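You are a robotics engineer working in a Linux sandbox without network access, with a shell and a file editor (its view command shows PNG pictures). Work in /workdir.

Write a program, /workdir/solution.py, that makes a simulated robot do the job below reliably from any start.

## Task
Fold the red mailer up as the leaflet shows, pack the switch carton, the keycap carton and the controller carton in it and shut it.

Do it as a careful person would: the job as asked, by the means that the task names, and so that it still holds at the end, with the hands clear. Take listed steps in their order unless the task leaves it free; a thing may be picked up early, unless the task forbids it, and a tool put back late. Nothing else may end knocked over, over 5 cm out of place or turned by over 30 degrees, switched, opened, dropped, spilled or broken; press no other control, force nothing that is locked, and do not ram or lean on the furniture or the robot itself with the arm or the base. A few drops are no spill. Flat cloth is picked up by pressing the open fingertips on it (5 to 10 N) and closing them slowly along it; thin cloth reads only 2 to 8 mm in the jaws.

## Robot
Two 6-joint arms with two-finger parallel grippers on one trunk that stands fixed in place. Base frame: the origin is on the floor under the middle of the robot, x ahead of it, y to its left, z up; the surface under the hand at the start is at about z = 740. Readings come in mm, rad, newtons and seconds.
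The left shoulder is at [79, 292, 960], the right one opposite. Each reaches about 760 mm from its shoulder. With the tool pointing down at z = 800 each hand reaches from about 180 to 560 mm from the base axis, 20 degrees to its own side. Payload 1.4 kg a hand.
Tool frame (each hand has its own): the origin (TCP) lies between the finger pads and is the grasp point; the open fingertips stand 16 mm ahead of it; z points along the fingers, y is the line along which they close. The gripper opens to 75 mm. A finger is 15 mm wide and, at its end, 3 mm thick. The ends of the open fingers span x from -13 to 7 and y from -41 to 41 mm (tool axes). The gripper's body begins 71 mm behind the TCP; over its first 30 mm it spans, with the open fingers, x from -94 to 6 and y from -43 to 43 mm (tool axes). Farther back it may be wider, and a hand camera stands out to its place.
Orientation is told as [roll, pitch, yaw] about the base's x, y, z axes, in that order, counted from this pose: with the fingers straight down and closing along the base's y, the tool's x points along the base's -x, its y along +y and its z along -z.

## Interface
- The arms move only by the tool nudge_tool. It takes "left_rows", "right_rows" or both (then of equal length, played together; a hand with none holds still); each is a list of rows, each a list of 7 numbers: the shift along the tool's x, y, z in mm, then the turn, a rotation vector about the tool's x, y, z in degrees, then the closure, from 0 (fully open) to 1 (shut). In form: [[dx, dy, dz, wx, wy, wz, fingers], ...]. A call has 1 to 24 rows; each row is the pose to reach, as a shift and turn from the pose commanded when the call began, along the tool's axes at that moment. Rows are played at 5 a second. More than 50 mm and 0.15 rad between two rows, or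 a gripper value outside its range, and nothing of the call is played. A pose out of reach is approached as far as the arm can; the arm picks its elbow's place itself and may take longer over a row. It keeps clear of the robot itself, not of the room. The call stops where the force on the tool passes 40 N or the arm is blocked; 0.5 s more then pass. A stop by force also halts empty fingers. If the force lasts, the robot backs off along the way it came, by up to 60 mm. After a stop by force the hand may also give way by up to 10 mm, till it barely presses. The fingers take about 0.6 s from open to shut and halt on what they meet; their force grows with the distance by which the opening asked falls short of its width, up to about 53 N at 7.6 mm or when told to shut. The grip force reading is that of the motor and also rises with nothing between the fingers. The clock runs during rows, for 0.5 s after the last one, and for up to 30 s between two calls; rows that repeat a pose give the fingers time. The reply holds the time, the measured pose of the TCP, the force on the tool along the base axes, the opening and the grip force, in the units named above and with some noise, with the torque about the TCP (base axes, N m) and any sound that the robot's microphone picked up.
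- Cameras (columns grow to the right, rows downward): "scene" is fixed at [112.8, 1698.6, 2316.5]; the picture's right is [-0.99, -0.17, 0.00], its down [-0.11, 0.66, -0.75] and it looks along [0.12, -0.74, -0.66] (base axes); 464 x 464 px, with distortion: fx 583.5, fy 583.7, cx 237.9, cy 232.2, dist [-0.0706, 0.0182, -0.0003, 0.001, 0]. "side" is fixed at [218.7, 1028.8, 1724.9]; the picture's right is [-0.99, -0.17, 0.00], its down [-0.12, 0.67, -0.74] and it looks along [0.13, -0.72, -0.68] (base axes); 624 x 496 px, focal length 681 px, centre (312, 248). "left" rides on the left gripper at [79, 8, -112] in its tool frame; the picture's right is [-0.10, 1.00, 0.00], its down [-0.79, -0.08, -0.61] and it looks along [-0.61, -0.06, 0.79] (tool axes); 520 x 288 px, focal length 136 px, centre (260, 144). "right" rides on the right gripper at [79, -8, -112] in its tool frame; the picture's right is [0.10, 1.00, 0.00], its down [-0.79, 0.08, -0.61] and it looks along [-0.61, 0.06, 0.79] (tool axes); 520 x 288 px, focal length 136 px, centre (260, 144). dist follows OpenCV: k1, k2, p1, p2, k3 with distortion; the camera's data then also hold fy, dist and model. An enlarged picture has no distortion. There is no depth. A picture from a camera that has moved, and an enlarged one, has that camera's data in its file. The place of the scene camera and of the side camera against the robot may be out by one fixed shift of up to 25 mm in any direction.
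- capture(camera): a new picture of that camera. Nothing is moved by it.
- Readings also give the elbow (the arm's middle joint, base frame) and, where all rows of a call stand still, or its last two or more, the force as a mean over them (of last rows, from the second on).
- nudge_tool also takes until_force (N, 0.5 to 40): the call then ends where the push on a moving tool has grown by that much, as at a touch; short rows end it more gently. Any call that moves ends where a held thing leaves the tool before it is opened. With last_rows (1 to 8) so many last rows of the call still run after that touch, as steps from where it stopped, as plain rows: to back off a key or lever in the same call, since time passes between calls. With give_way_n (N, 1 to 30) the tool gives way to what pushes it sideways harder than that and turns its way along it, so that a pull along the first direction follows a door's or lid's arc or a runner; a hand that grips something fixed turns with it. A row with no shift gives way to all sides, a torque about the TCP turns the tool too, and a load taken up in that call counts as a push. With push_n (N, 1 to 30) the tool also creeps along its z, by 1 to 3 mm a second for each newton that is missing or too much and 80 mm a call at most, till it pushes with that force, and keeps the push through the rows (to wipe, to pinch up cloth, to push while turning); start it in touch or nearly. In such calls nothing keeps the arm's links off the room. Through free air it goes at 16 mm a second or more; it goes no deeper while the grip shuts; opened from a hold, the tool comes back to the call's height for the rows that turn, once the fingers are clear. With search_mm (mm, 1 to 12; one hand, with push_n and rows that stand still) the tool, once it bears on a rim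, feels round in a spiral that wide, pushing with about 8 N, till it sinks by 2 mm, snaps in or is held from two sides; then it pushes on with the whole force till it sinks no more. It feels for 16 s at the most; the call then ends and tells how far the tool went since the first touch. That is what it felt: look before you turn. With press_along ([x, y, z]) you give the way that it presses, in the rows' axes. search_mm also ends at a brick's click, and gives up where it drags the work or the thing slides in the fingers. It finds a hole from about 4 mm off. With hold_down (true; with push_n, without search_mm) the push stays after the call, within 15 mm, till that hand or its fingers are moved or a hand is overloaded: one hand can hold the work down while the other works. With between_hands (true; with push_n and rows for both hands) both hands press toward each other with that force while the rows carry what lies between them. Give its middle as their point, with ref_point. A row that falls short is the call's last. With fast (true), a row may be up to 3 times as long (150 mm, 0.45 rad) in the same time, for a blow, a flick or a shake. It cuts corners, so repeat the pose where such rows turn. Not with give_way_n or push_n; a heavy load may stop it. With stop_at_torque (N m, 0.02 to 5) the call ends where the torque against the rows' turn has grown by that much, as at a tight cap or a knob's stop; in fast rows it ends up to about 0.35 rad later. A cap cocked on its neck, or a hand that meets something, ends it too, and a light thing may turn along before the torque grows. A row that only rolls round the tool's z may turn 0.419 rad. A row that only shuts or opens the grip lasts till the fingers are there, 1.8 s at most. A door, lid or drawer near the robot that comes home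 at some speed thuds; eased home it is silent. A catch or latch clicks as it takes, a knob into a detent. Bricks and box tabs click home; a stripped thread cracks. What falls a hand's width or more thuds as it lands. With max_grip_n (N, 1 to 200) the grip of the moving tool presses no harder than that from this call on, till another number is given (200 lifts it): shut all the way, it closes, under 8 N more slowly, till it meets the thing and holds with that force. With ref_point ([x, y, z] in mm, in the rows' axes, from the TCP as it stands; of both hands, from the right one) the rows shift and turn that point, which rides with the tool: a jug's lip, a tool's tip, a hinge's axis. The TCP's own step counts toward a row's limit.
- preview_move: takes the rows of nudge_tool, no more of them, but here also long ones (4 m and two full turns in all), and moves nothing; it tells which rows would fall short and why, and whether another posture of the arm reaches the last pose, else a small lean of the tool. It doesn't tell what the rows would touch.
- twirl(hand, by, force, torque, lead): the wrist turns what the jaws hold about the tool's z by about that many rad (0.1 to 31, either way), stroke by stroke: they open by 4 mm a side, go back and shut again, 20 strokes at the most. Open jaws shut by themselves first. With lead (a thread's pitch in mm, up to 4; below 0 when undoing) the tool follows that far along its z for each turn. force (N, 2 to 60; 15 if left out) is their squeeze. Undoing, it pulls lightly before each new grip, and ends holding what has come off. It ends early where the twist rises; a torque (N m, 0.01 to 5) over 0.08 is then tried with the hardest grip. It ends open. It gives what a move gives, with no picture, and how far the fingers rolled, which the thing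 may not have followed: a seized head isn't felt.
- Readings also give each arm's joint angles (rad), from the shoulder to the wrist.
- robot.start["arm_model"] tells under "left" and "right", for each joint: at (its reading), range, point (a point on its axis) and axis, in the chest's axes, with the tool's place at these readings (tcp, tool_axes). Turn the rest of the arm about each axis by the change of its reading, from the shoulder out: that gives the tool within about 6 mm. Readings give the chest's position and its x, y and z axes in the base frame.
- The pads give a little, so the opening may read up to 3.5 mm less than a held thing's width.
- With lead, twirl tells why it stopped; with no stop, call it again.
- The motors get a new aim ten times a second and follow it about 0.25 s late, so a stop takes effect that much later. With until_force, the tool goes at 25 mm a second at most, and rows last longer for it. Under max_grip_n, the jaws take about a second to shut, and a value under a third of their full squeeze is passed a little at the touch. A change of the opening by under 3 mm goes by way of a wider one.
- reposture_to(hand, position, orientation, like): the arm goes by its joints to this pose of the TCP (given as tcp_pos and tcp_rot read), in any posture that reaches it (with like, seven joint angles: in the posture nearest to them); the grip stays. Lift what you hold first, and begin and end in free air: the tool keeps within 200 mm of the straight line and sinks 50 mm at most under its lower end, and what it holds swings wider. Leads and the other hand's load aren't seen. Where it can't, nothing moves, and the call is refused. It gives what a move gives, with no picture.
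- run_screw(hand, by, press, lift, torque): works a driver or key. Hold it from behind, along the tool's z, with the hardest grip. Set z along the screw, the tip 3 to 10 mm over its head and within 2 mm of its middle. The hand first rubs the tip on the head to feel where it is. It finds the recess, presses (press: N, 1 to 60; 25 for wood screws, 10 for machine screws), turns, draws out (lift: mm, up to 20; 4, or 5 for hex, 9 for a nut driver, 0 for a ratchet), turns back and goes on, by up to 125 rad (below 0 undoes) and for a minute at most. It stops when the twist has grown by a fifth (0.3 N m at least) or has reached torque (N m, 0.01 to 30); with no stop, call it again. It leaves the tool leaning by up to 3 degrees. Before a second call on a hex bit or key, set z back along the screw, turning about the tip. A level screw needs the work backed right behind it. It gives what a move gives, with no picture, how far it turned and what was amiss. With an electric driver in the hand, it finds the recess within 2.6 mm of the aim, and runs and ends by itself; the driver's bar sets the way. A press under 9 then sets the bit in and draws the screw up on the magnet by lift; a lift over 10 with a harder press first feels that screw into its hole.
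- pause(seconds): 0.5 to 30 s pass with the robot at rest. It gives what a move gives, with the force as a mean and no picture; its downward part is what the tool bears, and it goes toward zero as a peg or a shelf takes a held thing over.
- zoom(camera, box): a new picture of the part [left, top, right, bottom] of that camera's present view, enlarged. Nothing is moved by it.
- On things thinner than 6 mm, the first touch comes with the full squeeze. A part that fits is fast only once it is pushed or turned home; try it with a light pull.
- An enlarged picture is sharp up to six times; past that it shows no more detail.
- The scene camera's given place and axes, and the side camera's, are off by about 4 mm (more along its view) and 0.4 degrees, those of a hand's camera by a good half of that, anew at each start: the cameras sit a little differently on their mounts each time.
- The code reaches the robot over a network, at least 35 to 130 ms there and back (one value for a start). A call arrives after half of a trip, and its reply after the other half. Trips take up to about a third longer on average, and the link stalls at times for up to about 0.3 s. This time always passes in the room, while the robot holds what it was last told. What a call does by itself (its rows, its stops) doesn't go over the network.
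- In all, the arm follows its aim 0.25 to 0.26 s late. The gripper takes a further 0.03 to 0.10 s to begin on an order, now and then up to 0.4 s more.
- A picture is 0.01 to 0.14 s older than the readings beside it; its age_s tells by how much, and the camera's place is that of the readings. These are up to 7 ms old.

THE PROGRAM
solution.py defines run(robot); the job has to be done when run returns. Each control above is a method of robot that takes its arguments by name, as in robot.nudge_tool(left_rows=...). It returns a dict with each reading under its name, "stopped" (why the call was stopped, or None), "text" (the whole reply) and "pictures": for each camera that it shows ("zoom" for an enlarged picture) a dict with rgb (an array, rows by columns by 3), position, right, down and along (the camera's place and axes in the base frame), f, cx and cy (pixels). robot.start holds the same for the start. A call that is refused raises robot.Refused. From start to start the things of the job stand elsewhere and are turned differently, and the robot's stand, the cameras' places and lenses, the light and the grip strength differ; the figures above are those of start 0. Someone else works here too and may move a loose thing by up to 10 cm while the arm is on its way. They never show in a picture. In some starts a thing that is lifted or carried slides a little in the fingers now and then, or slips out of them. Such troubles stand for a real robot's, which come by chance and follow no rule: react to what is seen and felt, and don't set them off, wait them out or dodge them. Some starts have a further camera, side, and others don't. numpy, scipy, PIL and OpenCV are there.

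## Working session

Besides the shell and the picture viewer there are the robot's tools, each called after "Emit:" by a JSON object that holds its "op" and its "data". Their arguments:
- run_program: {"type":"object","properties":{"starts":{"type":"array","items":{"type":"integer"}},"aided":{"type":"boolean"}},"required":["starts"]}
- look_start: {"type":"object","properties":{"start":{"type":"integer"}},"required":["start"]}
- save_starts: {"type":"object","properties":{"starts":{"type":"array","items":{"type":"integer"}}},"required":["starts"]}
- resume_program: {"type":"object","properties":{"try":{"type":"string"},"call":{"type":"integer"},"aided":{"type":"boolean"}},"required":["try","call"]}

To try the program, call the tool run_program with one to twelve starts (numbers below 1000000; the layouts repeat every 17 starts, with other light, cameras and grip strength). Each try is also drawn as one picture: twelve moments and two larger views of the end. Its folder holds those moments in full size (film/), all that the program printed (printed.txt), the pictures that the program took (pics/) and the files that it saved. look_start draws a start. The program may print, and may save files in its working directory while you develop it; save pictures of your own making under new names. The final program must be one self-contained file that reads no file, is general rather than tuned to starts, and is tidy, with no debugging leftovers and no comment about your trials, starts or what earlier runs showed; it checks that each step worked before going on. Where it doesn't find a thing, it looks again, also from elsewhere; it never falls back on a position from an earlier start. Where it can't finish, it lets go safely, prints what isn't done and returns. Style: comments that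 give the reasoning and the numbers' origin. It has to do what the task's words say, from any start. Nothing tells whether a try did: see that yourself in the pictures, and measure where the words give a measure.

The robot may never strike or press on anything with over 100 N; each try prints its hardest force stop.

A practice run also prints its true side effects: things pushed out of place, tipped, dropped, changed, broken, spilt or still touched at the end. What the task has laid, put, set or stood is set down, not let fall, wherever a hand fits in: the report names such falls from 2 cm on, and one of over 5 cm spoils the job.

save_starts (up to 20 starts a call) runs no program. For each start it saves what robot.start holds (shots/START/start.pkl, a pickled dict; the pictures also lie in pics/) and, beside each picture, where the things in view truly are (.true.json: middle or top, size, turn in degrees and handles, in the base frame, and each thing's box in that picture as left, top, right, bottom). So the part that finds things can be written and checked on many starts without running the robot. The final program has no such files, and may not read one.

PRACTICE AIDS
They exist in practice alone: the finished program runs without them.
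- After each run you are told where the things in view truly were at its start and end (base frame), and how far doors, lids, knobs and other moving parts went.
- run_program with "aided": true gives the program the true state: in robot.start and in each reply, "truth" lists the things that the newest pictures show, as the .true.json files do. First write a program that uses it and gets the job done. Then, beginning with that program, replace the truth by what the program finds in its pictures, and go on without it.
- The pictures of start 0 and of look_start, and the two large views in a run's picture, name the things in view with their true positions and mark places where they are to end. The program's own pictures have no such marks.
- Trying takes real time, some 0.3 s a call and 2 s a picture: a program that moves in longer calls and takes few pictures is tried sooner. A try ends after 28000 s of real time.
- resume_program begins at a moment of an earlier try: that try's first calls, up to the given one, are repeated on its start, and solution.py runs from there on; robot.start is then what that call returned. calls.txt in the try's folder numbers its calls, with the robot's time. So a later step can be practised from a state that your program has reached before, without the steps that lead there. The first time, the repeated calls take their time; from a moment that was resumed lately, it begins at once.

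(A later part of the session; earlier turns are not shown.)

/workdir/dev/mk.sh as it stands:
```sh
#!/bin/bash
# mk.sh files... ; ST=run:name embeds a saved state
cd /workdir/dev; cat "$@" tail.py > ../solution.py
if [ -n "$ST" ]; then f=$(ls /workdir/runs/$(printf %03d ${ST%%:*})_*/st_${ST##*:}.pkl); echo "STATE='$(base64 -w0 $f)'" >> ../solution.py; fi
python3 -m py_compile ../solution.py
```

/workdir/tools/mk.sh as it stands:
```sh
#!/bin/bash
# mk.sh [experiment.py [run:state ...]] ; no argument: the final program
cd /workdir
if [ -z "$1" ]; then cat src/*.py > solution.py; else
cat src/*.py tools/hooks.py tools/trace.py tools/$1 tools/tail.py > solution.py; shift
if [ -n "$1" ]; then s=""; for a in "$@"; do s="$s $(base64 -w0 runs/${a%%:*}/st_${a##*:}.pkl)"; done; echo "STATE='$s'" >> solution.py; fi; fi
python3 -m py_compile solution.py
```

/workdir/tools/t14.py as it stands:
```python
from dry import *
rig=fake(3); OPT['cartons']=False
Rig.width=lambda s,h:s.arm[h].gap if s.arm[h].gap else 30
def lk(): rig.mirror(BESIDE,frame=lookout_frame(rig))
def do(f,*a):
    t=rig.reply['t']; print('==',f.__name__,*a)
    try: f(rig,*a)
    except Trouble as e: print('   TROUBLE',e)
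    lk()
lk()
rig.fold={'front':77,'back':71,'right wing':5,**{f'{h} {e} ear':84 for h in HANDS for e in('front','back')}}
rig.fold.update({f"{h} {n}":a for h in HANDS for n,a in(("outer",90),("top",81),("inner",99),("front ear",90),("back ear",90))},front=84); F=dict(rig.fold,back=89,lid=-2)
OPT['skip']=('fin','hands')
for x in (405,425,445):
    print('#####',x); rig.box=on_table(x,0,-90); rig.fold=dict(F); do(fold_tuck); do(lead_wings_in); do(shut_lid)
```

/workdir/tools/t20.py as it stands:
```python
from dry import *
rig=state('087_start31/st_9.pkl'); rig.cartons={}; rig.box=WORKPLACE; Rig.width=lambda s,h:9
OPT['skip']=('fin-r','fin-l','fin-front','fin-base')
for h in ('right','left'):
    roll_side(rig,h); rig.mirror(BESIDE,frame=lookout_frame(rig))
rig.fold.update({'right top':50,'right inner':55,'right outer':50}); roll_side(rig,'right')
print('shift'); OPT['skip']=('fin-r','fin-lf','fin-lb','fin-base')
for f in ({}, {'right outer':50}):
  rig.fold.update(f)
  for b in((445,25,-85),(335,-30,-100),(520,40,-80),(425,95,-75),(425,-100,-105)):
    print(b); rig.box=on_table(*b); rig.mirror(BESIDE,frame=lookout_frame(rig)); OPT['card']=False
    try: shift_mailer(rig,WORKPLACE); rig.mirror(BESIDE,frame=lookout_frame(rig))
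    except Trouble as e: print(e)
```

```bash
cd /workdir; python3 -m pyflakes solution.py 2>&1 | head; cd tools; timeout 300 python3 t20.py 2>&1 | tail -8; timeout 200 python3 t14.py 2>&1 | tail -8; cd ..; tools/mk.sh
```

```text
python3.13: No module named pyflakes
(520, 40, -80)
(425, 95, -75)
(425, -100, -105)
(445, 25, -85)
(335, -30, -100)
(520, 40, -80)
(425, 95, -75)
(425, -100, -105)
== fold_tuck
== lead_wings_in
== shut_lid
   shut_lid:114 [1 rows] l.rail-tuck 5@0
   shut_lid:114 [1 rows] l.rail-tuck 2@0
   shut_lid:114 [1 rows] l.rail-tuck 1@0
   shut_lid:116 [10 rows] l.rail-tuck -1@9, l.rail-lid -1@8
   shut_lid:119 [4 rows] l.rail-lid -1@1, l.rail-tuck -1@1
```

Emit:
{"op": "run_program", "data": {"starts": [101,102,103,105,106,111,113,115,116,121,126,129]}}

```text
start 101: the program ran to its end; ended at 649 s after 328 calls; force stops 0; side effects: none; picture: runs/094_start101/film.png
truly, at the start (base frame, mm): red mailer middle [352.0, 54.0, 741.0], turned -105.0 degrees; switch carton middle [611.0, 299.0, 749.0], turned -78.0 degrees; red mailer inside top [356.0, 53.0, 743.0], turned -105.0 degrees; keycap carton middle [521.0, -307.0, 748.0], turned 53.0 degrees; controller carton middle [425.0, -283.0, 748.0], turned 36.0 degrees; red mailer left front ear middle [305.0, 183.0, 741.0], turned to -0.0 degrees (shut 90.0, open 0.0); red mailer front wall middle [274.0, 75.0, 741.0], turned to 0.0 degrees (shut 90.0, open 0.0); red mailer left outer wall middle [384.0, 172.0, 741.0], turned to -0.0 degrees (shut 90.0, open 0.0); red mailer left wall top middle [392.0, 203.0, 741.0], turned to -0.0 degrees (shut 90.0, open 0.0); red mailer left inner wall middle [400.0, 234.0, 741.0], turned to -0.0 degrees (shut 90.0,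 open 0.0); red mailer left back ear middle [457.0, 142.0, 741.0], turned to 0.0 degrees (shut 90.0, open 0.0); red mailer back wall middle [430.0, 33.0, 741.0], turned to -0.0 degrees (shut 90.0, open 0.0); red mailer right front ear middle [246.0, -34.0, 741.0], turned to -0.0 degrees (shut 90.0, open 0.0); red mailer right inner wall middle [303.0, -126.0, 741.0], turned to -0.0 degrees (shut 90.0, open 0.0); red mailer right wall top middle [311.0, -96.0, 741.0], turned to -0.0 degrees (shut 90.0, open 0.0); red mailer right outer wall middle [320.0, -65.0, 741.0], turned to -0.0 degrees (shut 90.0, open 0.0)
truly, at the end (base frame, mm): red mailer middle [446.0, 3.0, 741.0], turned -88.0 degrees; switch carton middle [444.0, 56.0, 752.0], turned 1.0 degrees; red mailer inside top [450.0, 4.0, 743.0], turned -88.0 degrees; controller carton middle [443.0, 5.0, 751.0], turned 3.0 degrees; red mailer right wall top middle [450.0, -87.0, 799.0], turned to 94.7 degrees (shut 90.0, open 0.0); red mailer left wall top middle [443.0, 94.0, 800.0], turned to 85.9 degrees (shut 90.0, open 0.0); red mailer right front ear middle [419.0, -88.0, 771.0], turned to 89.4 degrees (shut 90.0, open 0.0); red mailer right outer wall middle [450.0, -90.0, 771.0], turned to 89.6 degrees (shut 90.0, open 0.0); red mailer left outer wall middle [442.0, 97.0, 771.0], turned to 89.5 degrees (shut 90.0, open 0.0); red mailer left front ear middle [411.0, 92.0, 771.0], turned to 89.4 degrees (shut 90.0, open 0.0); red mailer right lid wing middle [451.0, -79.0, 776.0], turned to 88.0 degrees (shut 90.0, open 0.0); red mailer right inner wall middle [450.0, -83.0, 771.0], turned to 85.5 degrees (shut 90.0, open 0.0); red mailer left inner wall middle [443.0, 90.0, 772.0], turned to 93.4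 degrees (shut 90.0, open 0.0); red mailer left lid wing middle [444.0, 86.0, 776.0], turned to 88.9 degrees (shut 90.0, open 0.0); red mailer left back ear middle [471.0, 95.0, 769.0], turned to 89.5 degrees (shut 90.0, open 0.0); red mailer right back ear middle [478.0, -85.0, 769.0], turned to 89.5 degrees (shut 90.0, open 0.0)
truly, parts that move: red mailer left front ear turns from 90 (shut) to 0 (open) degrees: -0 at the start, -11.7 to 153.5 on the way, 89.4 at the end; red mailer front wall turns from 90 (shut) to 0 (open) degrees: 0 at the start, 0 to 140.4 on the way, 85 at the end; red mailer left outer wall turns from 90 (shut) to 0 (open) degrees: -0 at the start, -0.1 to 90.4 on the way, 89.5 at the end; red mailer left wall top turns from 90 (shut) to 0 (open) degrees: -0 at the start, -0.2 to 94.6 on the way, 85.9 at the end; red mailer left inner wall turns from 90 (shut) to 0 (open) degrees: -0 at the start, -0 to 110.3 on the way, 93.4 at the end; red mailer left back ear turns from 90 (shut) to 0 (open) degrees: 0 at the start, -6.7 to 141.7 on the way, 89.5 at the end; red mailer back wall turns from 90 (shut) to 0 (open) degrees: -0 at the start, -0 to 91.3 on the way, 91.3 at the end; red mailer right front ear turns from 90 (shut) to 0 (open) degrees: -0 at the start, -11.7 to 149 on the way, 89.4 at the end
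The mailer is folded, packed and shut.

start 102: the program ran to its end; ended at 664 s after 323 calls; force stops 0; side effects: none; picture: runs/094_start102/film.png
truly, at the start (base frame, mm): red mailer middle [309.0, 72.0, 741.0], turned -105.0 degrees; switch carton middle [330.0, 392.0, 749.0], turned 172.0 degrees; red mailer inside top [313.0, 71.0, 743.0], turned -105.0 degrees; keycap carton middle [537.0, -183.0, 748.0], turned -163.0 degrees; controller carton middle [434.0, -224.0, 748.0], turned -14.0 degrees; red mailer left wall top middle [349.0, 222.0, 741.0], turned to -0.0 degrees (shut 90.0, open 0.0); red mailer left outer wall middle [340.0, 190.0, 741.0], turned to -0.0 degrees (shut 90.0, open 0.0); red mailer left inner wall middle [357.0, 252.0, 741.0], turned to -0.0 degrees (shut 90.0, open 0.0); red mailer left front ear middle [261.0, 201.0, 741.0], turned to -0.0 degrees (shut 90.0, open 0.0); red mailer left back ear middle [414.0, 160.0, 741.0], turned to 0.0 degrees (shut 90.0, open 0.0); red mailer right inner wall middle [262.0, -108.0, 741.0], turned to -0.0 degrees (shut 90.0, open 0.0); red mailer right wall top middle [270.0, -78.0, 741.0], turned to -0.0 degrees (shut 90.0, open 0.0); red mailer right outer wall middle [278.0, -47.0, 741.0], turned to -0.0 degrees (shut 90.0, open 0.0); red mailer right front ear middle [204.0, -17.0, 741.0], turned to -0.0 degrees (shut 90.0, open 0.0); red mailer right back ear middle [357.0, -57.0, 741.0], turned to 0.0 degrees (shut 90.0, open 0.0); red mailer front wall middle [232.0, 92.0, 741.0], turned to 0.0 degrees (shut 90.0, open 0.0)
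truly, at the end (base frame, mm): red mailer middle [441.0, 0.0, 741.0], turned -89.0 degrees; switch carton middle [442.0, 53.0, 752.0], turned 179.0 degrees; keycap carton middle [443.0, -50.0, 751.0], turned -177.0 degrees; controller carton middle [440.0, 2.0, 751.0], turned 1.0 degrees; red mailer left wall top middle [439.0, 90.0, 800.0], turned to 85.6 degrees (shut 90.0, open 0.0); red mailer right wall top middle [443.0, -90.0, 800.0], turned to 85.3 degrees (shut 90.0, open 0.0); red mailer left outer wall middle [439.0, 93.0, 771.0], turned to 89.5 degrees (shut 90.0, open 0.0); red mailer left front ear middle [407.0, 89.0, 772.0], turned to 89.4 degrees (shut 90.0, open 0.0); red mailer right front ear middle [410.0, -91.0, 772.0], turned to 89.5 degrees (shut 90.0, open 0.0); red mailer right outer wall middle [443.0, -94.0, 771.0], turned to 89.6 degrees (shut 90.0, open 0.0); red mailer left inner wall middle [439.0, 86.0, 772.0], turned to 93.7 degrees (shut 90.0, open 0.0); red mailer left lid wing middle [440.0, 82.0, 776.0], turned to 88.9 degrees (shut 90.0, open 0.0); red mailer left back ear middle [468.0, 91.0, 769.0], turned to 89.4 degrees (shut 90.0, open 0.0); red mailer right inner wall middle [443.0, -87.0, 772.0], turned to 94.4 degrees (shut 90.0, open 0.0); red mailer right back ear middle [471.0, -90.0, 769.0], turned to 89.5 degrees (shut 90.0, open 0.0); red mailer lid middle [441.0, 0.0, 797.0], turned to 91.3 degrees (shut 90.0, open 0.0)
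truly, parts that move: red mailer left wall top turns from 90 (shut) to 0 (open) degrees: -0 at the start, -0.2 to 93.1 on the way, 85.6 at the end; red mailer left outer wall turns from 90 (shut) to 0 (open) degrees: -0 at the start, -0.1 to 90.4 on the way, 89.5 at the end; red mailer left inner wall turns from 90 (shut) to 0 (open) degrees: -0 at the start, -0 to 110.6 on the way, 93.7 at the end; red mailer left front ear turns from 90 (shut) to 0 (open) degrees: -0 at the start, -11.2 to 149.2 on the way, 89.4 at the end; red mailer left back ear turns from 90 (shut) to 0 (open) degrees: 0 at the start, -6.6 to 140.5 on the way, 89.4 at the end; red mailer right inner wall turns from 90 (shut) to 0 (open) degrees: -0 at the start, -0 to 110.6 on the way, 94.4 at the end; red mailer right wall top turns from 90 (shut) to 0 (open) degrees: -0 at the start, -0.1 to 91.5 on the way, 85.3 at the end; red mailer right outer wall turns from 90 (shut) to 0 (open) degrees: -0 at the start, -0 to 90.4 on the way, 89.6 at the end
The mailer is folded, packed and shut.

start 103: the program ran to its end; ended at 604 s after 309 calls; force stops 0; side effects: none; picture: runs/094_start103/film.png
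truly, at the start (base frame, mm): red mailer middle [280.0, -50.0, 741.0], turned -65.0 degrees; switch carton middle [542.0, 194.0, 749.0], turned 102.0 degrees; red mailer inside top [284.0, -48.0, 743.0], turned -65.0 degrees; keycap carton middle [513.0, -329.0, 748.0], turned -41.0 degrees; controller carton middle [401.0, -313.0, 748.0], turned -67.0 degrees; red mailer right wall top middle [347.0, -190.0, 741.0], turned to -0.0 degrees (shut 90.0, open 0.0); red mailer right inner wall middle [361.0, -218.0, 741.0], turned to -0.0 degrees (shut 90.0, open 0.0); red mailer left outer wall middle [228.0, 61.0, 741.0], turned to -0.0 degrees (shut 90.0, open 0.0); red mailer right outer wall middle [333.0, -161.0, 741.0], turned to -0.0 degrees (shut 90.0, open 0.0); red mailer left back ear middle [303.0, 85.0, 741.0], turned to 0.0 degrees (shut 90.0, open 0.0); red mailer left wall top middle [214.0, 90.0, 741.0], turned to -0.0 degrees (shut 90.0, open 0.0); red mailer right front ear middle [257.0, -186.0, 741.0], turned to -0.0 degrees (shut 90.0, open 0.0); red mailer left inner wall middle [200.0, 118.0, 741.0], turned to -0.0 degrees (shut 90.0, open 0.0); red mailer back wall middle [353.0, -15.0, 741.0], turned to -0.0 degrees (shut 90.0, open 0.0); red mailer left front ear middle [161.0, 17.0, 741.0], turned to -0.0 degrees (shut 90.0, open 0.0); red mailer right back ear middle [400.0, -117.0, 741.0], turned to 0.0 degrees (shut 90.0, open 0.0)
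truly, at the end (base frame, mm): red mailer middle [436.0, -2.0, 741.0], turned -89.0 degrees; switch carton middle [438.0, 50.0, 752.0], turned -1.0 degrees; red mailer inside top [440.0, -2.0, 743.0], turned -89.0 degrees; keycap carton middle [438.0, -56.0, 751.0], turned 2.0 degrees; controller carton middle [434.0, -3.0, 751.0], turned 2.0 degrees; red mailer left wall top middle [435.0, 88.0, 800.0], turned to 88.3 degrees (shut 90.0, open 0.0); red mailer right wall top middle [437.0, -92.0, 799.0], turned to 94.4 degrees (shut 90.0, open 0.0); red mailer left front ear middle [404.0, 88.0, 771.0], turned to 89.4 degrees (shut 90.0, open 0.0); red mailer left outer wall middle [435.0, 91.0, 771.0], turned to 89.5 degrees (shut 90.0, open 0.0); red mailer left lid wing middle [434.0, 80.0, 784.0], turned to 88.7 degrees (shut 90.0, open 0.0); red mailer right front ear middle [406.0, -93.0, 771.0], turned to 89.4 degrees (shut 90.0, open 0.0); red mailer right outer wall middle [437.0, -96.0, 771.0], turned to 89.5 degrees (shut 90.0, open 0.0); red mailer right lid wing middle [435.0, -85.0, 784.0], turned to 88.7 degrees (shut 90.0, open 0.0); red mailer left inner wall middle [435.0, 84.0, 772.0], turned to 91.0 degrees (shut 90.0, open 0.0); red mailer left back ear middle [464.0, 88.0, 769.0], turned to 89.4 degrees (shut 90.0, open 0.0); red mailer right back ear middle [465.0, -92.0, 769.0], turned to 89.5 degrees (shut 90.0, open 0.0)
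truly, parts that move: red mailer right wall top turns from 90 (shut) to 0 (open) degrees: -0 at the start, -0.2 to 97.2 on the way, 94.4 at the end; red mailer right inner wall turns from 90 (shut) to 0 (open) degrees: -0 at the start, -0 to 109.9 on the way, 85 at the end; red mailer left outer wall turns from 90 (shut) to 0 (open) degrees: -0 at the start, -0.1 to 90.4 on the way, 89.5 at the end; red mailer right outer wall turns from 90 (shut) to 0 (open) degrees: -0 at the start, -0 to 90.4 on the way, 89.5 at the end; red mailer left back ear turns from 90 (shut) to 0 (open) degrees: 0 at the start, -6.3 to 144 on the way, 89.4 at the end; red mailer left wall top turns from 90 (shut) to 0 (open) degrees: -0 at the start, -0.2 to 96 on the way, 88.3 at the end; red mailer right front ear turns from 90 (shut) to 0 (open) degrees: -0 at the start, -14.1 to 151.9 on the way, 89.4 at the end; red mailer left inner wall turns from 90 (shut) to 0 (open) degrees: -0 at the start, -0 to 110.3 on the way, 91 at the end
The mailer is folded, packed and shut.

start 105: the program ran to its end; ended at 609 s after 315 calls; force stops 0; side effects: none; picture: runs/094_start105/film.png
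truly, at the start (base frame, mm): red mailer middle [313.0, 25.0, 741.0], turned -89.0 degrees; switch carton middle [493.0, 246.0, 749.0], turned -125.0 degrees; red mailer inside top [317.0, 25.0, 743.0], turned -89.0 degrees; keycap carton middle [352.0, -318.0, 748.0], turned -103.0 degrees; controller carton middle [471.0, -212.0, 748.0], turned -173.0 degrees; red mailer right inner wall middle [317.0, -161.0, 741.0], turned to -0.0 degrees (shut 90.0, open 0.0); red mailer right wall top middle [316.0, -130.0, 741.0], turned to -0.0 degrees (shut 90.0, open 0.0); red mailer right outer wall middle [316.0, -97.0, 741.0], turned to -0.0 degrees (shut 90.0, open 0.0); red mailer right back ear middle [394.0, -85.0, 741.0], turned to 0.0 degrees (shut 90.0, open 0.0); red mailer left outer wall middle [309.0, 147.0, 741.0], turned to -0.0 degrees (shut 90.0, open 0.0); red mailer left wall top middle [309.0, 180.0, 741.0], turned to -0.0 degrees (shut 90.0, open 0.0); red mailer left front ear middle [231.0, 135.0, 741.0], turned to -0.0 degrees (shut 90.0, open 0.0); red mailer right front ear middle [236.0, -89.0, 741.0], turned to -0.0 degrees (shut 90.0, open 0.0); red mailer left back ear middle [389.0, 139.0, 741.0], turned to 0.0 degrees (shut 90.0, open 0.0); red mailer right lid wing middle [475.0, -74.0, 741.0], turned to 0.0 degrees (shut 90.0, open 0.0); red mailer left inner wall middle [308.0, 211.0, 741.0], turned to -0.0 degrees (shut 90.0, open 0.0)
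truly, at the end (base frame, mm): red mailer middle [423.0, 3.0, 741.0], turned -88.0 degrees; switch carton middle [422.0, 57.0, 752.0], turned -180.0 degrees; red mailer inside top [427.0, 3.0, 743.0], turned -88.0 degrees; keycap carton middle [425.0, -48.0, 751.0], turned -177.0 degrees; controller carton middle [419.0, 4.0, 751.0], turned -178.0 degrees; red mailer left wall top middle [420.0, 93.0, 800.0], turned to 86.7 degrees (shut 90.0, open 0.0); red mailer right wall top middle [425.0, -87.0, 799.0], turned to 92.7 degrees (shut 90.0, open 0.0); red mailer left outer wall middle [420.0, 96.0, 771.0], turned to 89.5 degrees (shut 90.0, open 0.0); red mailer right front ear middle [394.0, -88.0, 771.0], turned to 89.4 degrees (shut 90.0, open 0.0); red mailer right outer wall middle [425.0, -91.0, 771.0], turned to 89.6 degrees (shut 90.0, open 0.0); red mailer left front ear middle [389.0, 92.0, 771.0], turned to 89.4 degrees (shut 90.0, open 0.0); red mailer left inner wall middle [421.0, 89.0, 772.0], turned to 92.6 degrees (shut 90.0, open 0.0); red mailer left lid wing middle [422.0, 85.0, 776.0], turned to 88.9 degrees (shut 90.0, open 0.0); red mailer right lid wing middle [426.0, -80.0, 776.0], turned to 87.9 degrees (shut 90.0, open 0.0); red mailer right inner wall middle [425.0, -84.0, 771.0], turned to 87.5 degrees (shut 90.0, open 0.0); red mailer left back ear middle [449.0, 94.0, 769.0], turned to 89.4 degrees (shut 90.0, open 0.0)
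truly, parts that move: red mailer right inner wall turns from 90 (shut) to 0 (open) degrees: -0 at the start, -0 to 110.4 on the way, 87.5 at the end; red mailer right wall top turns from 90 (shut) to 0 (open) degrees: -0 at the start, -0.2 to 92.8 on the way, 92.7 at the end; red mailer right outer wall turns from 90 (shut) to 0 (open) degrees: -0 at the start, -0.1 to 90.4 on the way, 89.6 at the end; red mailer right back ear turns from 90 (shut) to 0 (open) degrees: 0 at the start, -6.7 to 142.5 on the way, 89.6 at the end; red mailer left outer wall turns from 90 (shut) to 0 (open) degrees: -0 at the start, -0.1 to 90.4 on the way, 89.5 at the end; red mailer left wall top turns from 90 (shut) to 0 (open) degrees: -0 at the start, -0.2 to 92.6 on the way, 86.7 at the end; red mailer left front ear turns from 90 (shut) to 0 (open) degrees: -0 at the start, -11.6 to 152.1 on the way, 89.4 at the end; red mailer right front ear turns from 90 (shut) to 0 (open) degrees: -0 at the start, -11.6 to 149.5 on the way, 89.4 at the end
The mailer is folded, packed and shut.

start 106: the program ran to its end; ended at 665 s after 332 calls; force stops 0; side effects: none; picture: runs/094_start106/film.png
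truly, at the start (base frame, mm): red mailer middle [339.0, -17.0, 741.0], turned -67.0 degrees; switch carton middle [428.0, 232.0, 749.0], turned -150.0 degrees; red mailer inside top [343.0, -16.0, 743.0], turned -67.0 degrees; keycap carton middle [439.0, -286.0, 748.0], turned 158.0 degrees; controller carton middle [204.0, -381.0, 748.0], turned 86.0 degrees; red mailer left outer wall middle [291.0, 95.0, 741.0], turned to -0.0 degrees (shut 90.0, open 0.0); red mailer left front ear middle [222.0, 55.0, 741.0], turned to -0.0 degrees (shut 90.0, open 0.0); red mailer left wall top middle [278.0, 125.0, 741.0], turned to -0.0 degrees (shut 90.0, open 0.0); red mailer right front ear middle [311.0, -152.0, 741.0], turned to -0.0 degrees (shut 90.0, open 0.0); red mailer right inner wall middle [413.0, -189.0, 741.0], turned to -0.0 degrees (shut 90.0, open 0.0); red mailer right wall top middle [400.0, -160.0, 741.0], turned to -0.0 degrees (shut 90.0, open 0.0); red mailer left inner wall middle [266.0, 154.0, 741.0], turned to -0.0 degrees (shut 90.0, open 0.0); red mailer right outer wall middle [388.0, -130.0, 741.0], turned to -0.0 degrees (shut 90.0, open 0.0); red mailer front wall middle [266.0, -49.0, 741.0], turned to 0.0 degrees (shut 90.0, open 0.0); red mailer left back ear middle [368.0, 117.0, 741.0], turned to 0.0 degrees (shut 90.0, open 0.0); red mailer back wall middle [414.0, 15.0, 741.0], turned to -0.0 degrees (shut 90.0, open 0.0)
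truly, at the end (base frame, mm): red mailer middle [443.0, 6.0, 741.0], turned -87.0 degrees; switch carton middle [440.0, 59.0, 752.0], turned -179.0 degrees; red mailer inside top [447.0, 6.0, 743.0], turned -87.0 degrees; keycap carton middle [443.0, -44.0, 751.0], turned -175.0 degrees; controller carton middle [441.0, 8.0, 751.0], turned 3.0 degrees; red mailer left wall top middle [438.0, 96.0, 800.0], turned to 87.1 degrees (shut 90.0, open 0.0); red mailer right wall top middle [448.0, -84.0, 799.0], turned to 94.5 degrees (shut 90.0, open 0.0); red mailer right front ear middle [416.0, -86.0, 771.0], turned to 89.4 degrees (shut 90.0, open 0.0); red mailer left outer wall middle [438.0, 99.0, 771.0], turned to 89.5 degrees (shut 90.0, open 0.0); red mailer left front ear middle [406.0, 94.0, 771.0], turned to 89.4 degrees (shut 90.0, open 0.0); red mailer right outer wall middle [448.0, -88.0, 771.0], turned to 89.6 degrees (shut 90.0, open 0.0); red mailer left inner wall middle [438.0, 92.0, 772.0], turned to 92.2 degrees (shut 90.0, open 0.0); red mailer left lid wing middle [439.0, 88.0, 776.0], turned to 88.9 degrees (shut 90.0, open 0.0); red mailer right lid wing middle [448.0, -77.0, 776.0], turned to 88.4 degrees (shut 90.0, open 0.0); red mailer right inner wall middle [448.0, -81.0, 771.0], turned to 85.3 degrees (shut 90.0, open 0.0); red mailer left back ear middle [466.0, 97.0, 769.0], turned to 89.4 degrees (shut 90.0, open 0.0)
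truly, parts that move: red mailer left outer wall turns from 90 (shut) to 0 (open) degrees: -0 at the start, -0.1 to 90.4 on the way, 89.5 at the end; red mailer left front ear turns from 90 (shut) to 0 (open) degrees: -0 at the start, -12.4 to 150.4 on the way, 89.4 at the end; red mailer left wall top turns from 90 (shut) to 0 (open) degrees: -0 at the start, -0.2 to 95 on the way, 87.1 at the end; red mailer right front ear turns from 90 (shut) to 0 (open) degrees: -0 at the start, -12.4 to 151.7 on the way, 89.4 at the end; red mailer right inner wall turns from 90 (shut) to 0 (open) degrees: -0 at the start, -0 to 110.2 on the way, 85.3 at the end; red mailer right wall top turns from 90 (shut) to 0 (open) degrees: -0 at the start, -0.2 to 94.6 on the way, 94.5 at the end; red mailer left inner wall turns from 90 (shut) to 0 (open) degrees: -0 at the start, -0 to 111 on the way, 92.2 at the end; red mailer right outer wall turns from 90 (shut) to 0 (open) degrees: -0 at the start, -0 to 90.4 on the way, 89.6 at the end
While trying to shut the lid: stopped in row 1 (left hand): the held thing left the tool; the commanded pose is now the measured one
The mailer is folded, packed and shut.

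start 111: the program ran to its end; ended at 649 s after 342 calls; force stops 0; side effects: none; picture: runs/094_start111/film.png
truly, at the start (base frame, mm): red mailer middle [262.0, 40.0, 741.0], turned -91.0 degrees; switch carton middle [326.0, 309.0, 749.0], turned -44.0 degrees; red mailer inside top [266.0, 40.0, 743.0], turned -91.0 degrees; keycap carton middle [530.0, -195.0, 748.0], turned -87.0 degrees; controller carton middle [358.0, -159.0, 748.0], turned 40.0 degrees; red mailer right wall top middle [259.0, -115.0, 741.0], turned to -0.0 degrees (shut 90.0, open 0.0); red mailer right back ear middle [339.0, -74.0, 741.0], turned to 0.0 degrees (shut 90.0, open 0.0); red mailer right inner wall middle [258.0, -146.0, 741.0], turned to -0.0 degrees (shut 90.0, open 0.0); red mailer right outer wall middle [260.0, -82.0, 741.0], turned to -0.0 degrees (shut 90.0, open 0.0); red mailer right lid wing middle [420.0, -66.0, 741.0], turned to 0.0 degrees (shut 90.0, open 0.0); red mailer right front ear middle [181.0, -71.0, 741.0], turned to -0.0 degrees (shut 90.0, open 0.0); red mailer left back ear middle [343.0, 151.0, 741.0], turned to 0.0 degrees (shut 90.0, open 0.0); red mailer left outer wall middle [264.0, 162.0, 741.0], turned to -0.0 degrees (shut 90.0, open 0.0); red mailer left wall top middle [265.0, 195.0, 741.0], turned to -0.0 degrees (shut 90.0, open 0.0); red mailer back wall middle [343.0, 38.0, 741.0], turned to -0.0 degrees (shut 90.0, open 0.0); red mailer left inner wall middle [266.0, 226.0, 741.0], turned to -0.0 degrees (shut 90.0, open 0.0)
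truly, at the end (base frame, mm): red mailer middle [449.0, -10.0, 741.0], turned -91.0 degrees; switch carton middle [450.0, 44.0, 752.0], turned -1.0 degrees; red mailer inside top [453.0, -10.0, 743.0], turned -91.0 degrees; keycap carton middle [447.0, -61.0, 751.0], turned 1.0 degrees; controller carton middle [446.0, -6.0, 751.0], turned -1.0 degrees; red mailer left wall top middle [451.0, 81.0, 800.0], turned to 86.0 degrees (shut 90.0, open 0.0); red mailer right wall top middle [448.0, -100.0, 799.0], turned to 91.7 degrees (shut 90.0, open 0.0); red mailer left front ear middle [419.0, 81.0, 771.0], turned to 89.4 degrees (shut 90.0, open 0.0); red mailer right front ear middle [416.0, -99.0, 771.0], turned to 89.4 degrees (shut 90.0, open 0.0); red mailer right outer wall middle [448.0, -103.0, 771.0], turned to 89.5 degrees (shut 90.0, open 0.0); red mailer left outer wall middle [451.0, 84.0, 771.0], turned to 89.5 degrees (shut 90.0, open 0.0); red mailer left inner wall middle [451.0, 77.0, 772.0], turned to 93.3 degrees (shut 90.0, open 0.0); red mailer right inner wall middle [448.0, -96.0, 771.0], turned to 88.0 degrees (shut 90.0, open 0.0); red mailer right lid wing middle [449.0, -92.0, 776.0], turned to 88.5 degrees (shut 90.0, open 0.0); red mailer left lid wing middle [452.0, 73.0, 776.0], turned to 88.9 degrees (shut 90.0, open 0.0); red mailer right back ear middle [476.0, -100.0, 769.0], turned to 89.5 degrees (shut 90.0, open 0.0)
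truly, parts that move: red mailer right wall top turns from 90 (shut) to 0 (open) degrees: -0 at the start, -0.2 to 91.7 on the way, 91.7 at the end; red mailer right back ear turns from 90 (shut) to 0 (open) degrees: 0 at the start, -6.7 to 141.8 on the way, 89.5 at the end; red mailer right inner wall turns from 90 (shut) to 0 (open) degrees: -0 at the start, -0 to 111.7 on the way, 88 at the end; red mailer right outer wall turns from 90 (shut) to 0 (open) degrees: -0 at the start, -0 to 90.4 on the way, 89.5 at the end; red mailer right lid wing turns from 90 (shut) to 0 (open) degrees: 0 at the start, 0 to 90.9 on the way, 88.5 at the end; red mailer right front ear turns from 90 (shut) to 0 (open) degrees: -0 at the start, -11.5 to 155 on the way, 89.4 at the end; red mailer left back ear turns from 90 (shut) to 0 (open) degrees: 0 at the start, -6.7 to 141.3 on the way, 89.4 at the end; red mailer left outer wall turns from 90 (shut) to 0 (open) degrees: -0 at the start, -0.2 to 90.4 on the way, 89.5 at the end
While trying to pack the switch carton: the switch carton caught on something
The mailer is folded, packed and shut.

start 113: the program ran to its end; ended at 601 s after 313 calls; force stops 0; side effects: none; picture: runs/094_start113/film.png
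truly, at the start (base frame, mm): red mailer middle [285.0, 44.0, 741.0], turned -85.0 degrees; switch carton middle [415.0, 351.0, 749.0], turned -142.0 degrees; red mailer inside top [289.0, 45.0, 743.0], turned -85.0 degrees; keycap carton middle [401.0, -231.0, 748.0], turned -123.0 degrees; controller carton middle [402.0, -333.0, 748.0], turned -132.0 degrees; red mailer right wall top middle [298.0, -110.0, 741.0], turned to -0.0 degrees (shut 90.0, open 0.0); red mailer right inner wall middle [301.0, -141.0, 741.0], turned to -0.0 degrees (shut 90.0, open 0.0); red mailer right outer wall middle [295.0, -78.0, 741.0], turned to -0.0 degrees (shut 90.0, open 0.0); red mailer right back ear middle [373.0, -61.0, 741.0], turned to 0.0 degrees (shut 90.0, open 0.0); red mailer right front ear middle [216.0, -74.0, 741.0], turned to -0.0 degrees (shut 90.0, open 0.0); red mailer left outer wall middle [275.0, 167.0, 741.0], turned to -0.0 degrees (shut 90.0, open 0.0); red mailer left back ear middle [355.0, 163.0, 741.0], turned to 0.0 degrees (shut 90.0, open 0.0); red mailer left wall top middle [272.0, 199.0, 741.0], turned to -0.0 degrees (shut 90.0, open 0.0); red mailer left inner wall middle [270.0, 230.0, 741.0], turned to -0.0 degrees (shut 90.0, open 0.0); red mailer left front ear middle [197.0, 150.0, 741.0], turned to -0.0 degrees (shut 90.0, open 0.0); red mailer back wall middle [366.0, 51.0, 741.0], turned to -0.0 degrees (shut 90.0, open 0.0)
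truly, at the end (base frame, mm): red mailer middle [444.0, 6.0, 741.0], turned -88.0 degrees; switch carton middle [442.0, 56.0, 752.0], turned -179.0 degrees; red mailer inside top [448.0, 6.0, 743.0], turned -88.0 degrees; keycap carton middle [447.0, -46.0, 751.0], turned -176.0 degrees; controller carton middle [442.0, 6.0, 751.0], turned -178.0 degrees; red mailer left wall top middle [442.0, 96.0, 800.0], turned to 80.2 degrees (shut 90.0, open 0.0); red mailer right wall top middle [447.0, -85.0, 799.0], turned to 94.4 degrees (shut 90.0, open 0.0); red mailer right front ear middle [415.0, -85.0, 771.0], turned to 89.4 degrees (shut 90.0, open 0.0); red mailer left outer wall middle [442.0, 99.0, 771.0], turned to 89.6 degrees (shut 90.0, open 0.0); red mailer right outer wall middle [447.0, -88.0, 771.0], turned to 89.6 degrees (shut 90.0, open 0.0); red mailer left front ear middle [410.0, 95.0, 771.0], turned to 89.4 degrees (shut 90.0, open 0.0); red mailer left inner wall middle [442.0, 92.0, 772.0], turned to 99.0 degrees (shut 90.0, open 0.0); red mailer left lid wing middle [443.0, 88.0, 776.0], turned to 88.9 degrees (shut 90.0, open 0.0); red mailer right lid wing middle [447.0, -77.0, 776.0], turned to 88.2 degrees (shut 90.0, open 0.0); red mailer right inner wall middle [447.0, -81.0, 771.0], turned to 85.5 degrees (shut 90.0, open 0.0); red mailer left back ear middle [470.0, 96.0, 769.0], turned to 89.5 degrees (shut 90.0, open 0.0)
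truly, parts that move: red mailer right wall top turns from 90 (shut) to 0 (open) degrees: -0 at the start, -0.2 to 94.4 on the way, 94.4 at the end; red mailer right inner wall turns from 90 (shut) to 0 (open) degrees: -0 at the start, -0 to 111.7 on the way, 85.5 at the end; red mailer right outer wall turns from 90 (shut) to 0 (open) degrees: -0 at the start, -0 to 90.4 on the way, 89.6 at the end; red mailer right back ear turns from 90 (shut) to 0 (open) degrees: 0 at the start, -6.8 to 140.9 on the way, 89.5 at the end; red mailer right front ear turns from 90 (shut) to 0 (open) degrees: -0 at the start, -12.3 to 151.1 on the way, 89.4 at the end; red mailer left outer wall turns from 90 (shut) to 0 (open) degrees: -0 at the start, -0.1 to 90.4 on the way, 89.6 at the end; red mailer left back ear turns from 90 (shut) to 0 (open) degrees: 0 at the start, -6.8 to 142.3 on the way, 89.5 at the end; red mailer left wall top turns from 90 (shut) to 0 (open) degrees: -0 at the start, -0.2 to 94.9 on the way, 80.2 at the end
While trying to roll the left side wall: stopped in row 4 (left hand): the held thing left the tool; the commanded pose is now the measured one
The mailer is folded, packed and shut.

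start 115: the program ran to its end; ended at 617 s after 314 calls; force stops 0; side effects: none; picture: runs/094_start115/film.png
truly, at the start (base frame, mm): red mailer middle [303.0, 30.0, 741.0], turned -76.0 degrees; switch carton middle [605.0, 250.0, 749.0], turned 71.0 degrees; red mailer inside top [307.0, 31.0, 743.0], turned -76.0 degrees; keycap carton middle [465.0, -274.0, 748.0], turned 127.0 degrees; controller carton middle [263.0, -231.0, 748.0], turned -102.0 degrees; red mailer left outer wall middle [273.0, 149.0, 741.0], turned to -0.0 degrees (shut 90.0, open 0.0); red mailer left back ear middle [352.0, 159.0, 741.0], turned to 0.0 degrees (shut 90.0, open 0.0); red mailer left wall top middle [265.0, 180.0, 741.0], turned to -0.0 degrees (shut 90.0, open 0.0); red mailer left inner wall middle [257.0, 211.0, 741.0], turned to -0.0 degrees (shut 90.0, open 0.0); red mailer back wall middle [381.0, 50.0, 741.0], turned to -0.0 degrees (shut 90.0, open 0.0); red mailer left front ear middle [199.0, 120.0, 741.0], turned to -0.0 degrees (shut 90.0, open 0.0); red mailer right inner wall middle [349.0, -150.0, 741.0], turned to -0.0 degrees (shut 90.0, open 0.0); red mailer right wall top middle [341.0, -120.0, 741.0], turned to -0.0 degrees (shut 90.0, open 0.0); red mailer right front ear middle [254.0, -98.0, 741.0], turned to -0.0 degrees (shut 90.0, open 0.0); red mailer right outer wall middle [333.0, -89.0, 741.0], turned to -0.0 degrees (shut 90.0, open 0.0); red mailer left lid wing middle [432.0, 169.0, 741.0], turned to 0.0 degrees (shut 90.0, open 0.0)
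truly, at the end (base frame, mm): red mailer middle [446.0, 7.0, 741.0], turned -87.0 degrees; switch carton middle [444.0, 62.0, 752.0], turned 2.0 degrees; red mailer inside top [450.0, 7.0, 743.0], turned -87.0 degrees; keycap carton middle [448.0, -46.0, 751.0], turned -175.0 degrees; controller carton middle [442.0, 7.0, 751.0], turned -177.0 degrees; red mailer left wall top middle [441.0, 97.0, 800.0], turned to 87.8 degrees (shut 90.0, open 0.0); red mailer right wall top middle [450.0, -83.0, 799.0], turned to 92.9 degrees (shut 90.0, open 0.0); red mailer right front ear middle [418.0, -85.0, 771.0], turned to 89.4 degrees (shut 90.0, open 0.0); red mailer right outer wall middle [450.0, -86.0, 771.0], turned to 89.6 degrees (shut 90.0, open 0.0); red mailer left outer wall middle [441.0, 100.0, 771.0], turned to 89.5 degrees (shut 90.0, open 0.0); red mailer left front ear middle [410.0, 96.0, 771.0], turned to 89.4 degrees (shut 90.0, open 0.0); red mailer right inner wall middle [450.0, -80.0, 771.0], turned to 87.0 degrees (shut 90.0, open 0.0); red mailer right lid wing middle [450.0, -76.0, 776.0], turned to 88.3 degrees (shut 90.0, open 0.0); red mailer left inner wall middle [442.0, 93.0, 772.0], turned to 91.5 degrees (shut 90.0, open 0.0); red mailer left lid wing middle [443.0, 89.0, 776.0], turned to 88.9 degrees (shut 90.0, open 0.0); red mailer left back ear middle [470.0, 98.0, 769.0], turned to 89.4 degrees (shut 90.0, open 0.0)
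truly, parts that move: red mailer left outer wall turns from 90 (shut) to 0 (open) degrees: -0 at the start, -0.1 to 90.4 on the way, 89.5 at the end; red mailer left back ear turns from 90 (shut) to 0 (open) degrees: 0 at the start, -6.7 to 143.1 on the way, 89.4 at the end; red mailer left wall top turns from 90 (shut) to 0 (open) degrees: -0 at the start, -0.2 to 93.4 on the way, 87.8 at the end; red mailer left inner wall turns from 90 (shut) to 0 (open) degrees: -0 at the start, -0.1 to 111.1 on the way, 91.5 at the end; red mailer back wall turns from 90 (shut) to 0 (open) degrees: -0 at the start, -0 to 91.3 on the way, 91.3 at the end; red mailer left front ear turns from 90 (shut) to 0 (open) degrees: -0 at the start, -12.4 to 153.9 on the way, 89.4 at the end; red mailer right inner wall turns from 90 (shut) to 0 (open) degrees: -0 at the start, -0 to 113.2 on the way, 87 at the end; red mailer right wall top turns from 90 (shut) to 0 (open) degrees: -0 at the start, -0.2 to 93.5 on the way, 92.9 at the end
The mailer is folded, packed and shut.

start 116: the program ran to its end; ended at 652 s after 328 calls; force stops 0; side effects: none; picture: runs/094_start116/film.png
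truly, at the start (base frame, mm): red mailer middle [320.0, -44.0, 741.0], turned -111.0 degrees; switch carton middle [536.0, 284.0, 749.0], turned 168.0 degrees; red mailer inside top [324.0, -45.0, 743.0], turned -111.0 degrees; keycap carton middle [541.0, -280.0, 748.0], turned -1.0 degrees; controller carton middle [357.0, -327.0, 748.0], turned -106.0 degrees; red mailer left front ear middle [288.0, 90.0, 741.0], turned to -0.0 degrees (shut 90.0, open 0.0); red mailer front wall middle [246.0, -15.0, 741.0], turned to 0.0 degrees (shut 90.0, open 0.0); red mailer left outer wall middle [365.0, 70.0, 741.0], turned to -0.0 degrees (shut 90.0, open 0.0); red mailer left wall top middle [377.0, 100.0, 741.0], turned to -0.0 degrees (shut 90.0, open 0.0); red mailer right outer wall middle [276.0, -158.0, 741.0], turned to -0.0 degrees (shut 90.0, open 0.0); red mailer right wall top middle [264.0, -188.0, 741.0], turned to -0.0 degrees (shut 90.0, open 0.0); red mailer right inner wall middle [253.0, -217.0, 741.0], turned to -0.0 degrees (shut 90.0, open 0.0); red mailer right back ear middle [353.0, -177.0, 741.0], turned to 0.0 degrees (shut 90.0, open 0.0); red mailer left inner wall middle [388.0, 130.0, 741.0], turned to -0.0 degrees (shut 90.0, open 0.0); red mailer right front ear middle [206.0, -120.0, 741.0], turned to -0.0 degrees (shut 90.0, open 0.0); red mailer left back ear middle [435.0, 32.0, 741.0], turned to 0.0 degrees (shut 90.0, open 0.0)
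truly, at the end (base frame, mm): red mailer middle [446.0, 0.0, 741.0], turned -89.0 degrees; switch carton middle [445.0, 52.0, 752.0], turned 180.0 degrees; red mailer inside top [450.0, 0.0, 743.0], turned -89.0 degrees; keycap carton middle [448.0, -51.0, 751.0], turned 2.0 degrees; controller carton middle [444.0, 0.0, 751.0], turned -179.0 degrees; red mailer left wall top middle [445.0, 90.0, 800.0], turned to 86.9 degrees (shut 90.0, open 0.0); red mailer right wall top middle [447.0, -90.0, 799.0], turned to 93.4 degrees (shut 90.0, open 0.0); red mailer left front ear middle [413.0, 90.0, 771.0], turned to 89.4 degrees (shut 90.0, open 0.0); red mailer left outer wall middle [445.0, 94.0, 771.0], turned to 89.5 degrees (shut 90.0, open 0.0); red mailer right front ear middle [416.0, -91.0, 771.0], turned to 89.4 degrees (shut 90.0, open 0.0); red mailer right outer wall middle [447.0, -94.0, 771.0], turned to 89.6 degrees (shut 90.0, open 0.0); red mailer left inner wall middle [445.0, 86.0, 772.0], turned to 92.4 degrees (shut 90.0, open 0.0); red mailer left lid wing middle [446.0, 82.0, 776.0], turned to 88.9 degrees (shut 90.0, open 0.0); red mailer right lid wing middle [448.0, -83.0, 776.0], turned to 88.4 degrees (shut 90.0, open 0.0); red mailer right inner wall middle [447.0, -87.0, 771.0], turned to 86.3 degrees (shut 90.0, open 0.0); red mailer left back ear middle [473.0, 90.0, 769.0], turned to 89.4 degrees (shut 90.0, open 0.0)
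truly, parts that move: red mailer left front ear turns from 90 (shut) to 0 (open) degrees: -0 at the start, -11.9 to 151.3 on the way, 89.4 at the end; red mailer front wall turns from 90 (shut) to 0 (open) degrees: 0 at the start, 0 to 140.5 on the way, 84.6 at the end; red mailer left outer wall turns from 90 (shut) to 0 (open) degrees: -0 at the start, -0.1 to 90.4 on the way, 89.5 at the end; red mailer left wall top turns from 90 (shut) to 0 (open) degrees: -0 at the start, -0.2 to 94.2 on the way, 86.9 at the end; red mailer right outer wall turns from 90 (shut) to 0 (open) degrees: -0 at the start, -0 to 90.4 on the way, 89.6 at the end; red mailer right wall top turns from 90 (shut) to 0 (open) degrees: -0 at the start, -0.2 to 93.5 on the way, 93.4 at the end; red mailer right inner wall turns from 90 (shut) to 0 (open) degrees: -0 at the start, -0 to 110.7 on the way, 86.3 at the end; red mailer right back ear turns from 90 (shut) to 0 (open) degrees: 0 at the start, -6.6 to 142 on the way, 89.5 at the end
While trying to shut the lid: stopped in row 1 (left hand): the held thing left the tool; the commanded pose is now the measured one
The mailer is folded, packed and shut.

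start 121: the program ran to its end; ended at 305 s after 369 calls; force stops 0; side effects: none; picture: runs/094_start121/film.png
truly, at the start (base frame, mm): red mailer middle [439.0, 47.0, 741.0], turned -107.0 degrees; switch carton middle [582.0, 276.0, 749.0], turned 173.0 degrees; red mailer inside top [443.0, 46.0, 743.0], turned -107.0 degrees; keycap carton middle [680.0, -217.0, 748.0], turned -28.0 degrees; controller carton middle [452.0, -271.0, 748.0], turned 31.0 degrees; red mailer left front ear middle [397.0, 178.0, 741.0], turned to -0.0 degrees (shut 90.0, open 0.0); red mailer front wall middle [362.0, 71.0, 741.0], turned to 0.0 degrees (shut 90.0, open 0.0); red mailer left outer wall middle [475.0, 164.0, 741.0], turned to -0.0 degrees (shut 90.0, open 0.0); red mailer left wall top middle [485.0, 195.0, 741.0], turned to -0.0 degrees (shut 90.0, open 0.0); red mailer left inner wall middle [494.0, 225.0, 741.0], turned to -0.0 degrees (shut 90.0, open 0.0); red mailer left back ear middle [548.0, 131.0, 741.0], turned to 0.0 degrees (shut 90.0, open 0.0); red mailer right front ear middle [330.0, -37.0, 741.0], turned to -0.0 degrees (shut 90.0, open 0.0); red mailer back wall middle [516.0, 23.0, 741.0], turned to -0.0 degrees (shut 90.0, open 0.0); red mailer right outer wall middle [402.0, -70.0, 741.0], turned to -0.0 degrees (shut 90.0, open 0.0); red mailer right wall top middle [393.0, -101.0, 741.0], turned to -0.0 degrees (shut 90.0, open 0.0); red mailer left lid wing middle [622.0, 98.0, 741.0], turned to 0.0 degrees (shut 90.0, open 0.0)
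truly, at the end (base frame, mm): red mailer middle [439.0, 47.0, 741.0], turned -107.0 degrees; switch carton middle [481.0, 363.0, 749.0], turned 178.0 degrees; red mailer inside top [443.0, 46.0, 743.0], turned -107.0 degrees; keycap carton middle [661.0, -246.0, 760.0], turned -30.0 degrees; controller carton middle [452.0, -271.0, 748.0], turned 31.0 degrees; red mailer right inner wall middle [383.0, -131.0, 741.0], turned to -0.0 degrees (shut 90.0, open 0.0); red mailer right wall top middle [393.0, -101.0, 741.0], turned to -0.0 degrees (shut 90.0, open 0.0); red mailer left inner wall middle [494.0, 225.0, 741.0], turned to -0.0 degrees (shut 90.0, open 0.0); red mailer left front ear middle [397.0, 178.0, 741.0], turned to -0.0 degrees (shut 90.0, open 0.0); red mailer left wall top middle [485.0, 195.0, 741.0], turned to -0.0 degrees (shut 90.0, open 0.0); red mailer right outer wall middle [402.0, -70.0, 741.0], turned to -0.0 degrees (shut 90.0, open 0.0); red mailer left outer wall middle [475.0, 164.0, 741.0], turned to -0.0 degrees (shut 90.0, open 0.0); red mailer right back ear middle [481.0, -84.0, 741.0], turned to 0.0 degrees (shut 90.0, open 0.0); red mailer right front ear middle [330.0, -37.0, 741.0], turned to -0.0 degrees (shut 90.0, open 0.0); red mailer right lid wing middle [561.0, -99.0, 741.0], turned to 0.0 degrees (shut 90.0, open 0.0); red mailer left back ear middle [548.0, 131.0, 741.0], turned to 0.0 degrees (shut 90.0, open 0.0)
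truly, parts that move: red mailer left front ear turns from 90 (shut) to 0 (open) degrees: -0 at the start, -0 to -0 on the way, -0 at the end; red mailer front wall turns from 90 (shut) to 0 (open) degrees: 0 at the start, 0 to 0 on the way, 0 at the end; red mailer left outer wall turns from 90 (shut) to 0 (open) degrees: -0 at the start, -0 to -0 on the way, -0 at the end; red mailer left wall top turns from 90 (shut) to 0 (open) degrees: -0 at the start, -0 to -0 on the way, -0 at the end; red mailer left inner wall turns from 90 (shut) to 0 (open) degrees: -0 at the start, -0 to -0 on the way, -0 at the end; red mailer left back ear turns from 90 (shut) to 0 (open) degrees: 0 at the start, 0 to 0 on the way, 0 at the end; red mailer right front ear turns from 90 (shut) to 0 (open) degrees: -0 at the start, -0 to -0 on the way, -0 at the end; red mailer back wall turns from 90 (shut) to 0 (open) degrees: -0 at the start, -0 to -0 on the way, -0 at the end
While trying to put the keycap carton aside: the keycap carton could not be found and picked up
While trying to put the keycap carton aside: the keycap carton could not be found and picked up
While trying to put the keycap carton aside: the keycap carton could not be found and picked up
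While trying to put the keycap carton aside: the keycap carton could not be found and picked up
Stopped: could not put the keycap carton aside. Not done: put the keycap carton aside; put the controller carton aside; lift the back wall; lift the front wall; raise the front wall; raise the back wall; fold the right ears in; fold the left ears in; roll the right side wall; roll the left side wall; pack the switch carton; pack the keycap carton; pack the controller carton; fold the tuck; lead the wings in; shut the lid

start 126: the program ran to its end; ended at 656 s after 337 calls; force stops 0; side effects: none; picture: runs/094_start126/film.png
truly, at the start (base frame, mm): red mailer middle [390.0, -100.0, 741.0], turned 30.0 degrees; switch carton middle [564.0, 121.0, 749.0], turned -76.0 degrees; red mailer inside top [388.0, -97.0, 743.0], turned 30.0 degrees; keycap carton middle [475.0, -419.0, 748.0], turned -166.0 degrees; controller carton middle [343.0, -302.0, 748.0], turned -64.0 degrees; red mailer lid middle [311.0, 39.0, 741.0], turned to -0.0 degrees (shut 90.0, open 0.0); red mailer left front ear middle [331.0, -224.0, 741.0], turned to -0.0 degrees (shut 90.0, open 0.0); red mailer left lid wing middle [221.0, -12.0, 741.0], turned to 0.0 degrees (shut 90.0, open 0.0); red mailer tuck flap middle [274.0, 104.0, 741.0], turned to -0.0 degrees (shut 90.0, open 0.0); red mailer left inner wall middle [228.0, -192.0, 741.0], turned to -0.0 degrees (shut 90.0, open 0.0); red mailer left wall top middle [255.0, -177.0, 741.0], turned to -0.0 degrees (shut 90.0, open 0.0); red mailer back wall middle [350.0, -30.0, 741.0], turned to -0.0 degrees (shut 90.0, open 0.0); red mailer left outer wall middle [283.0, -161.0, 741.0], turned to -0.0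 degrees (shut 90.0, open 0.0); red mailer left back ear middle [253.0, -87.0, 741.0], turned to 0.0 degrees (shut 90.0, open 0.0); red mailer right lid wing middle [401.0, 90.0, 741.0], turned to 0.0 degrees (shut 90.0, open 0.0); red mailer front wall middle [429.0, -170.0, 741.0], turned to 0.0 degrees (shut 90.0, open 0.0)
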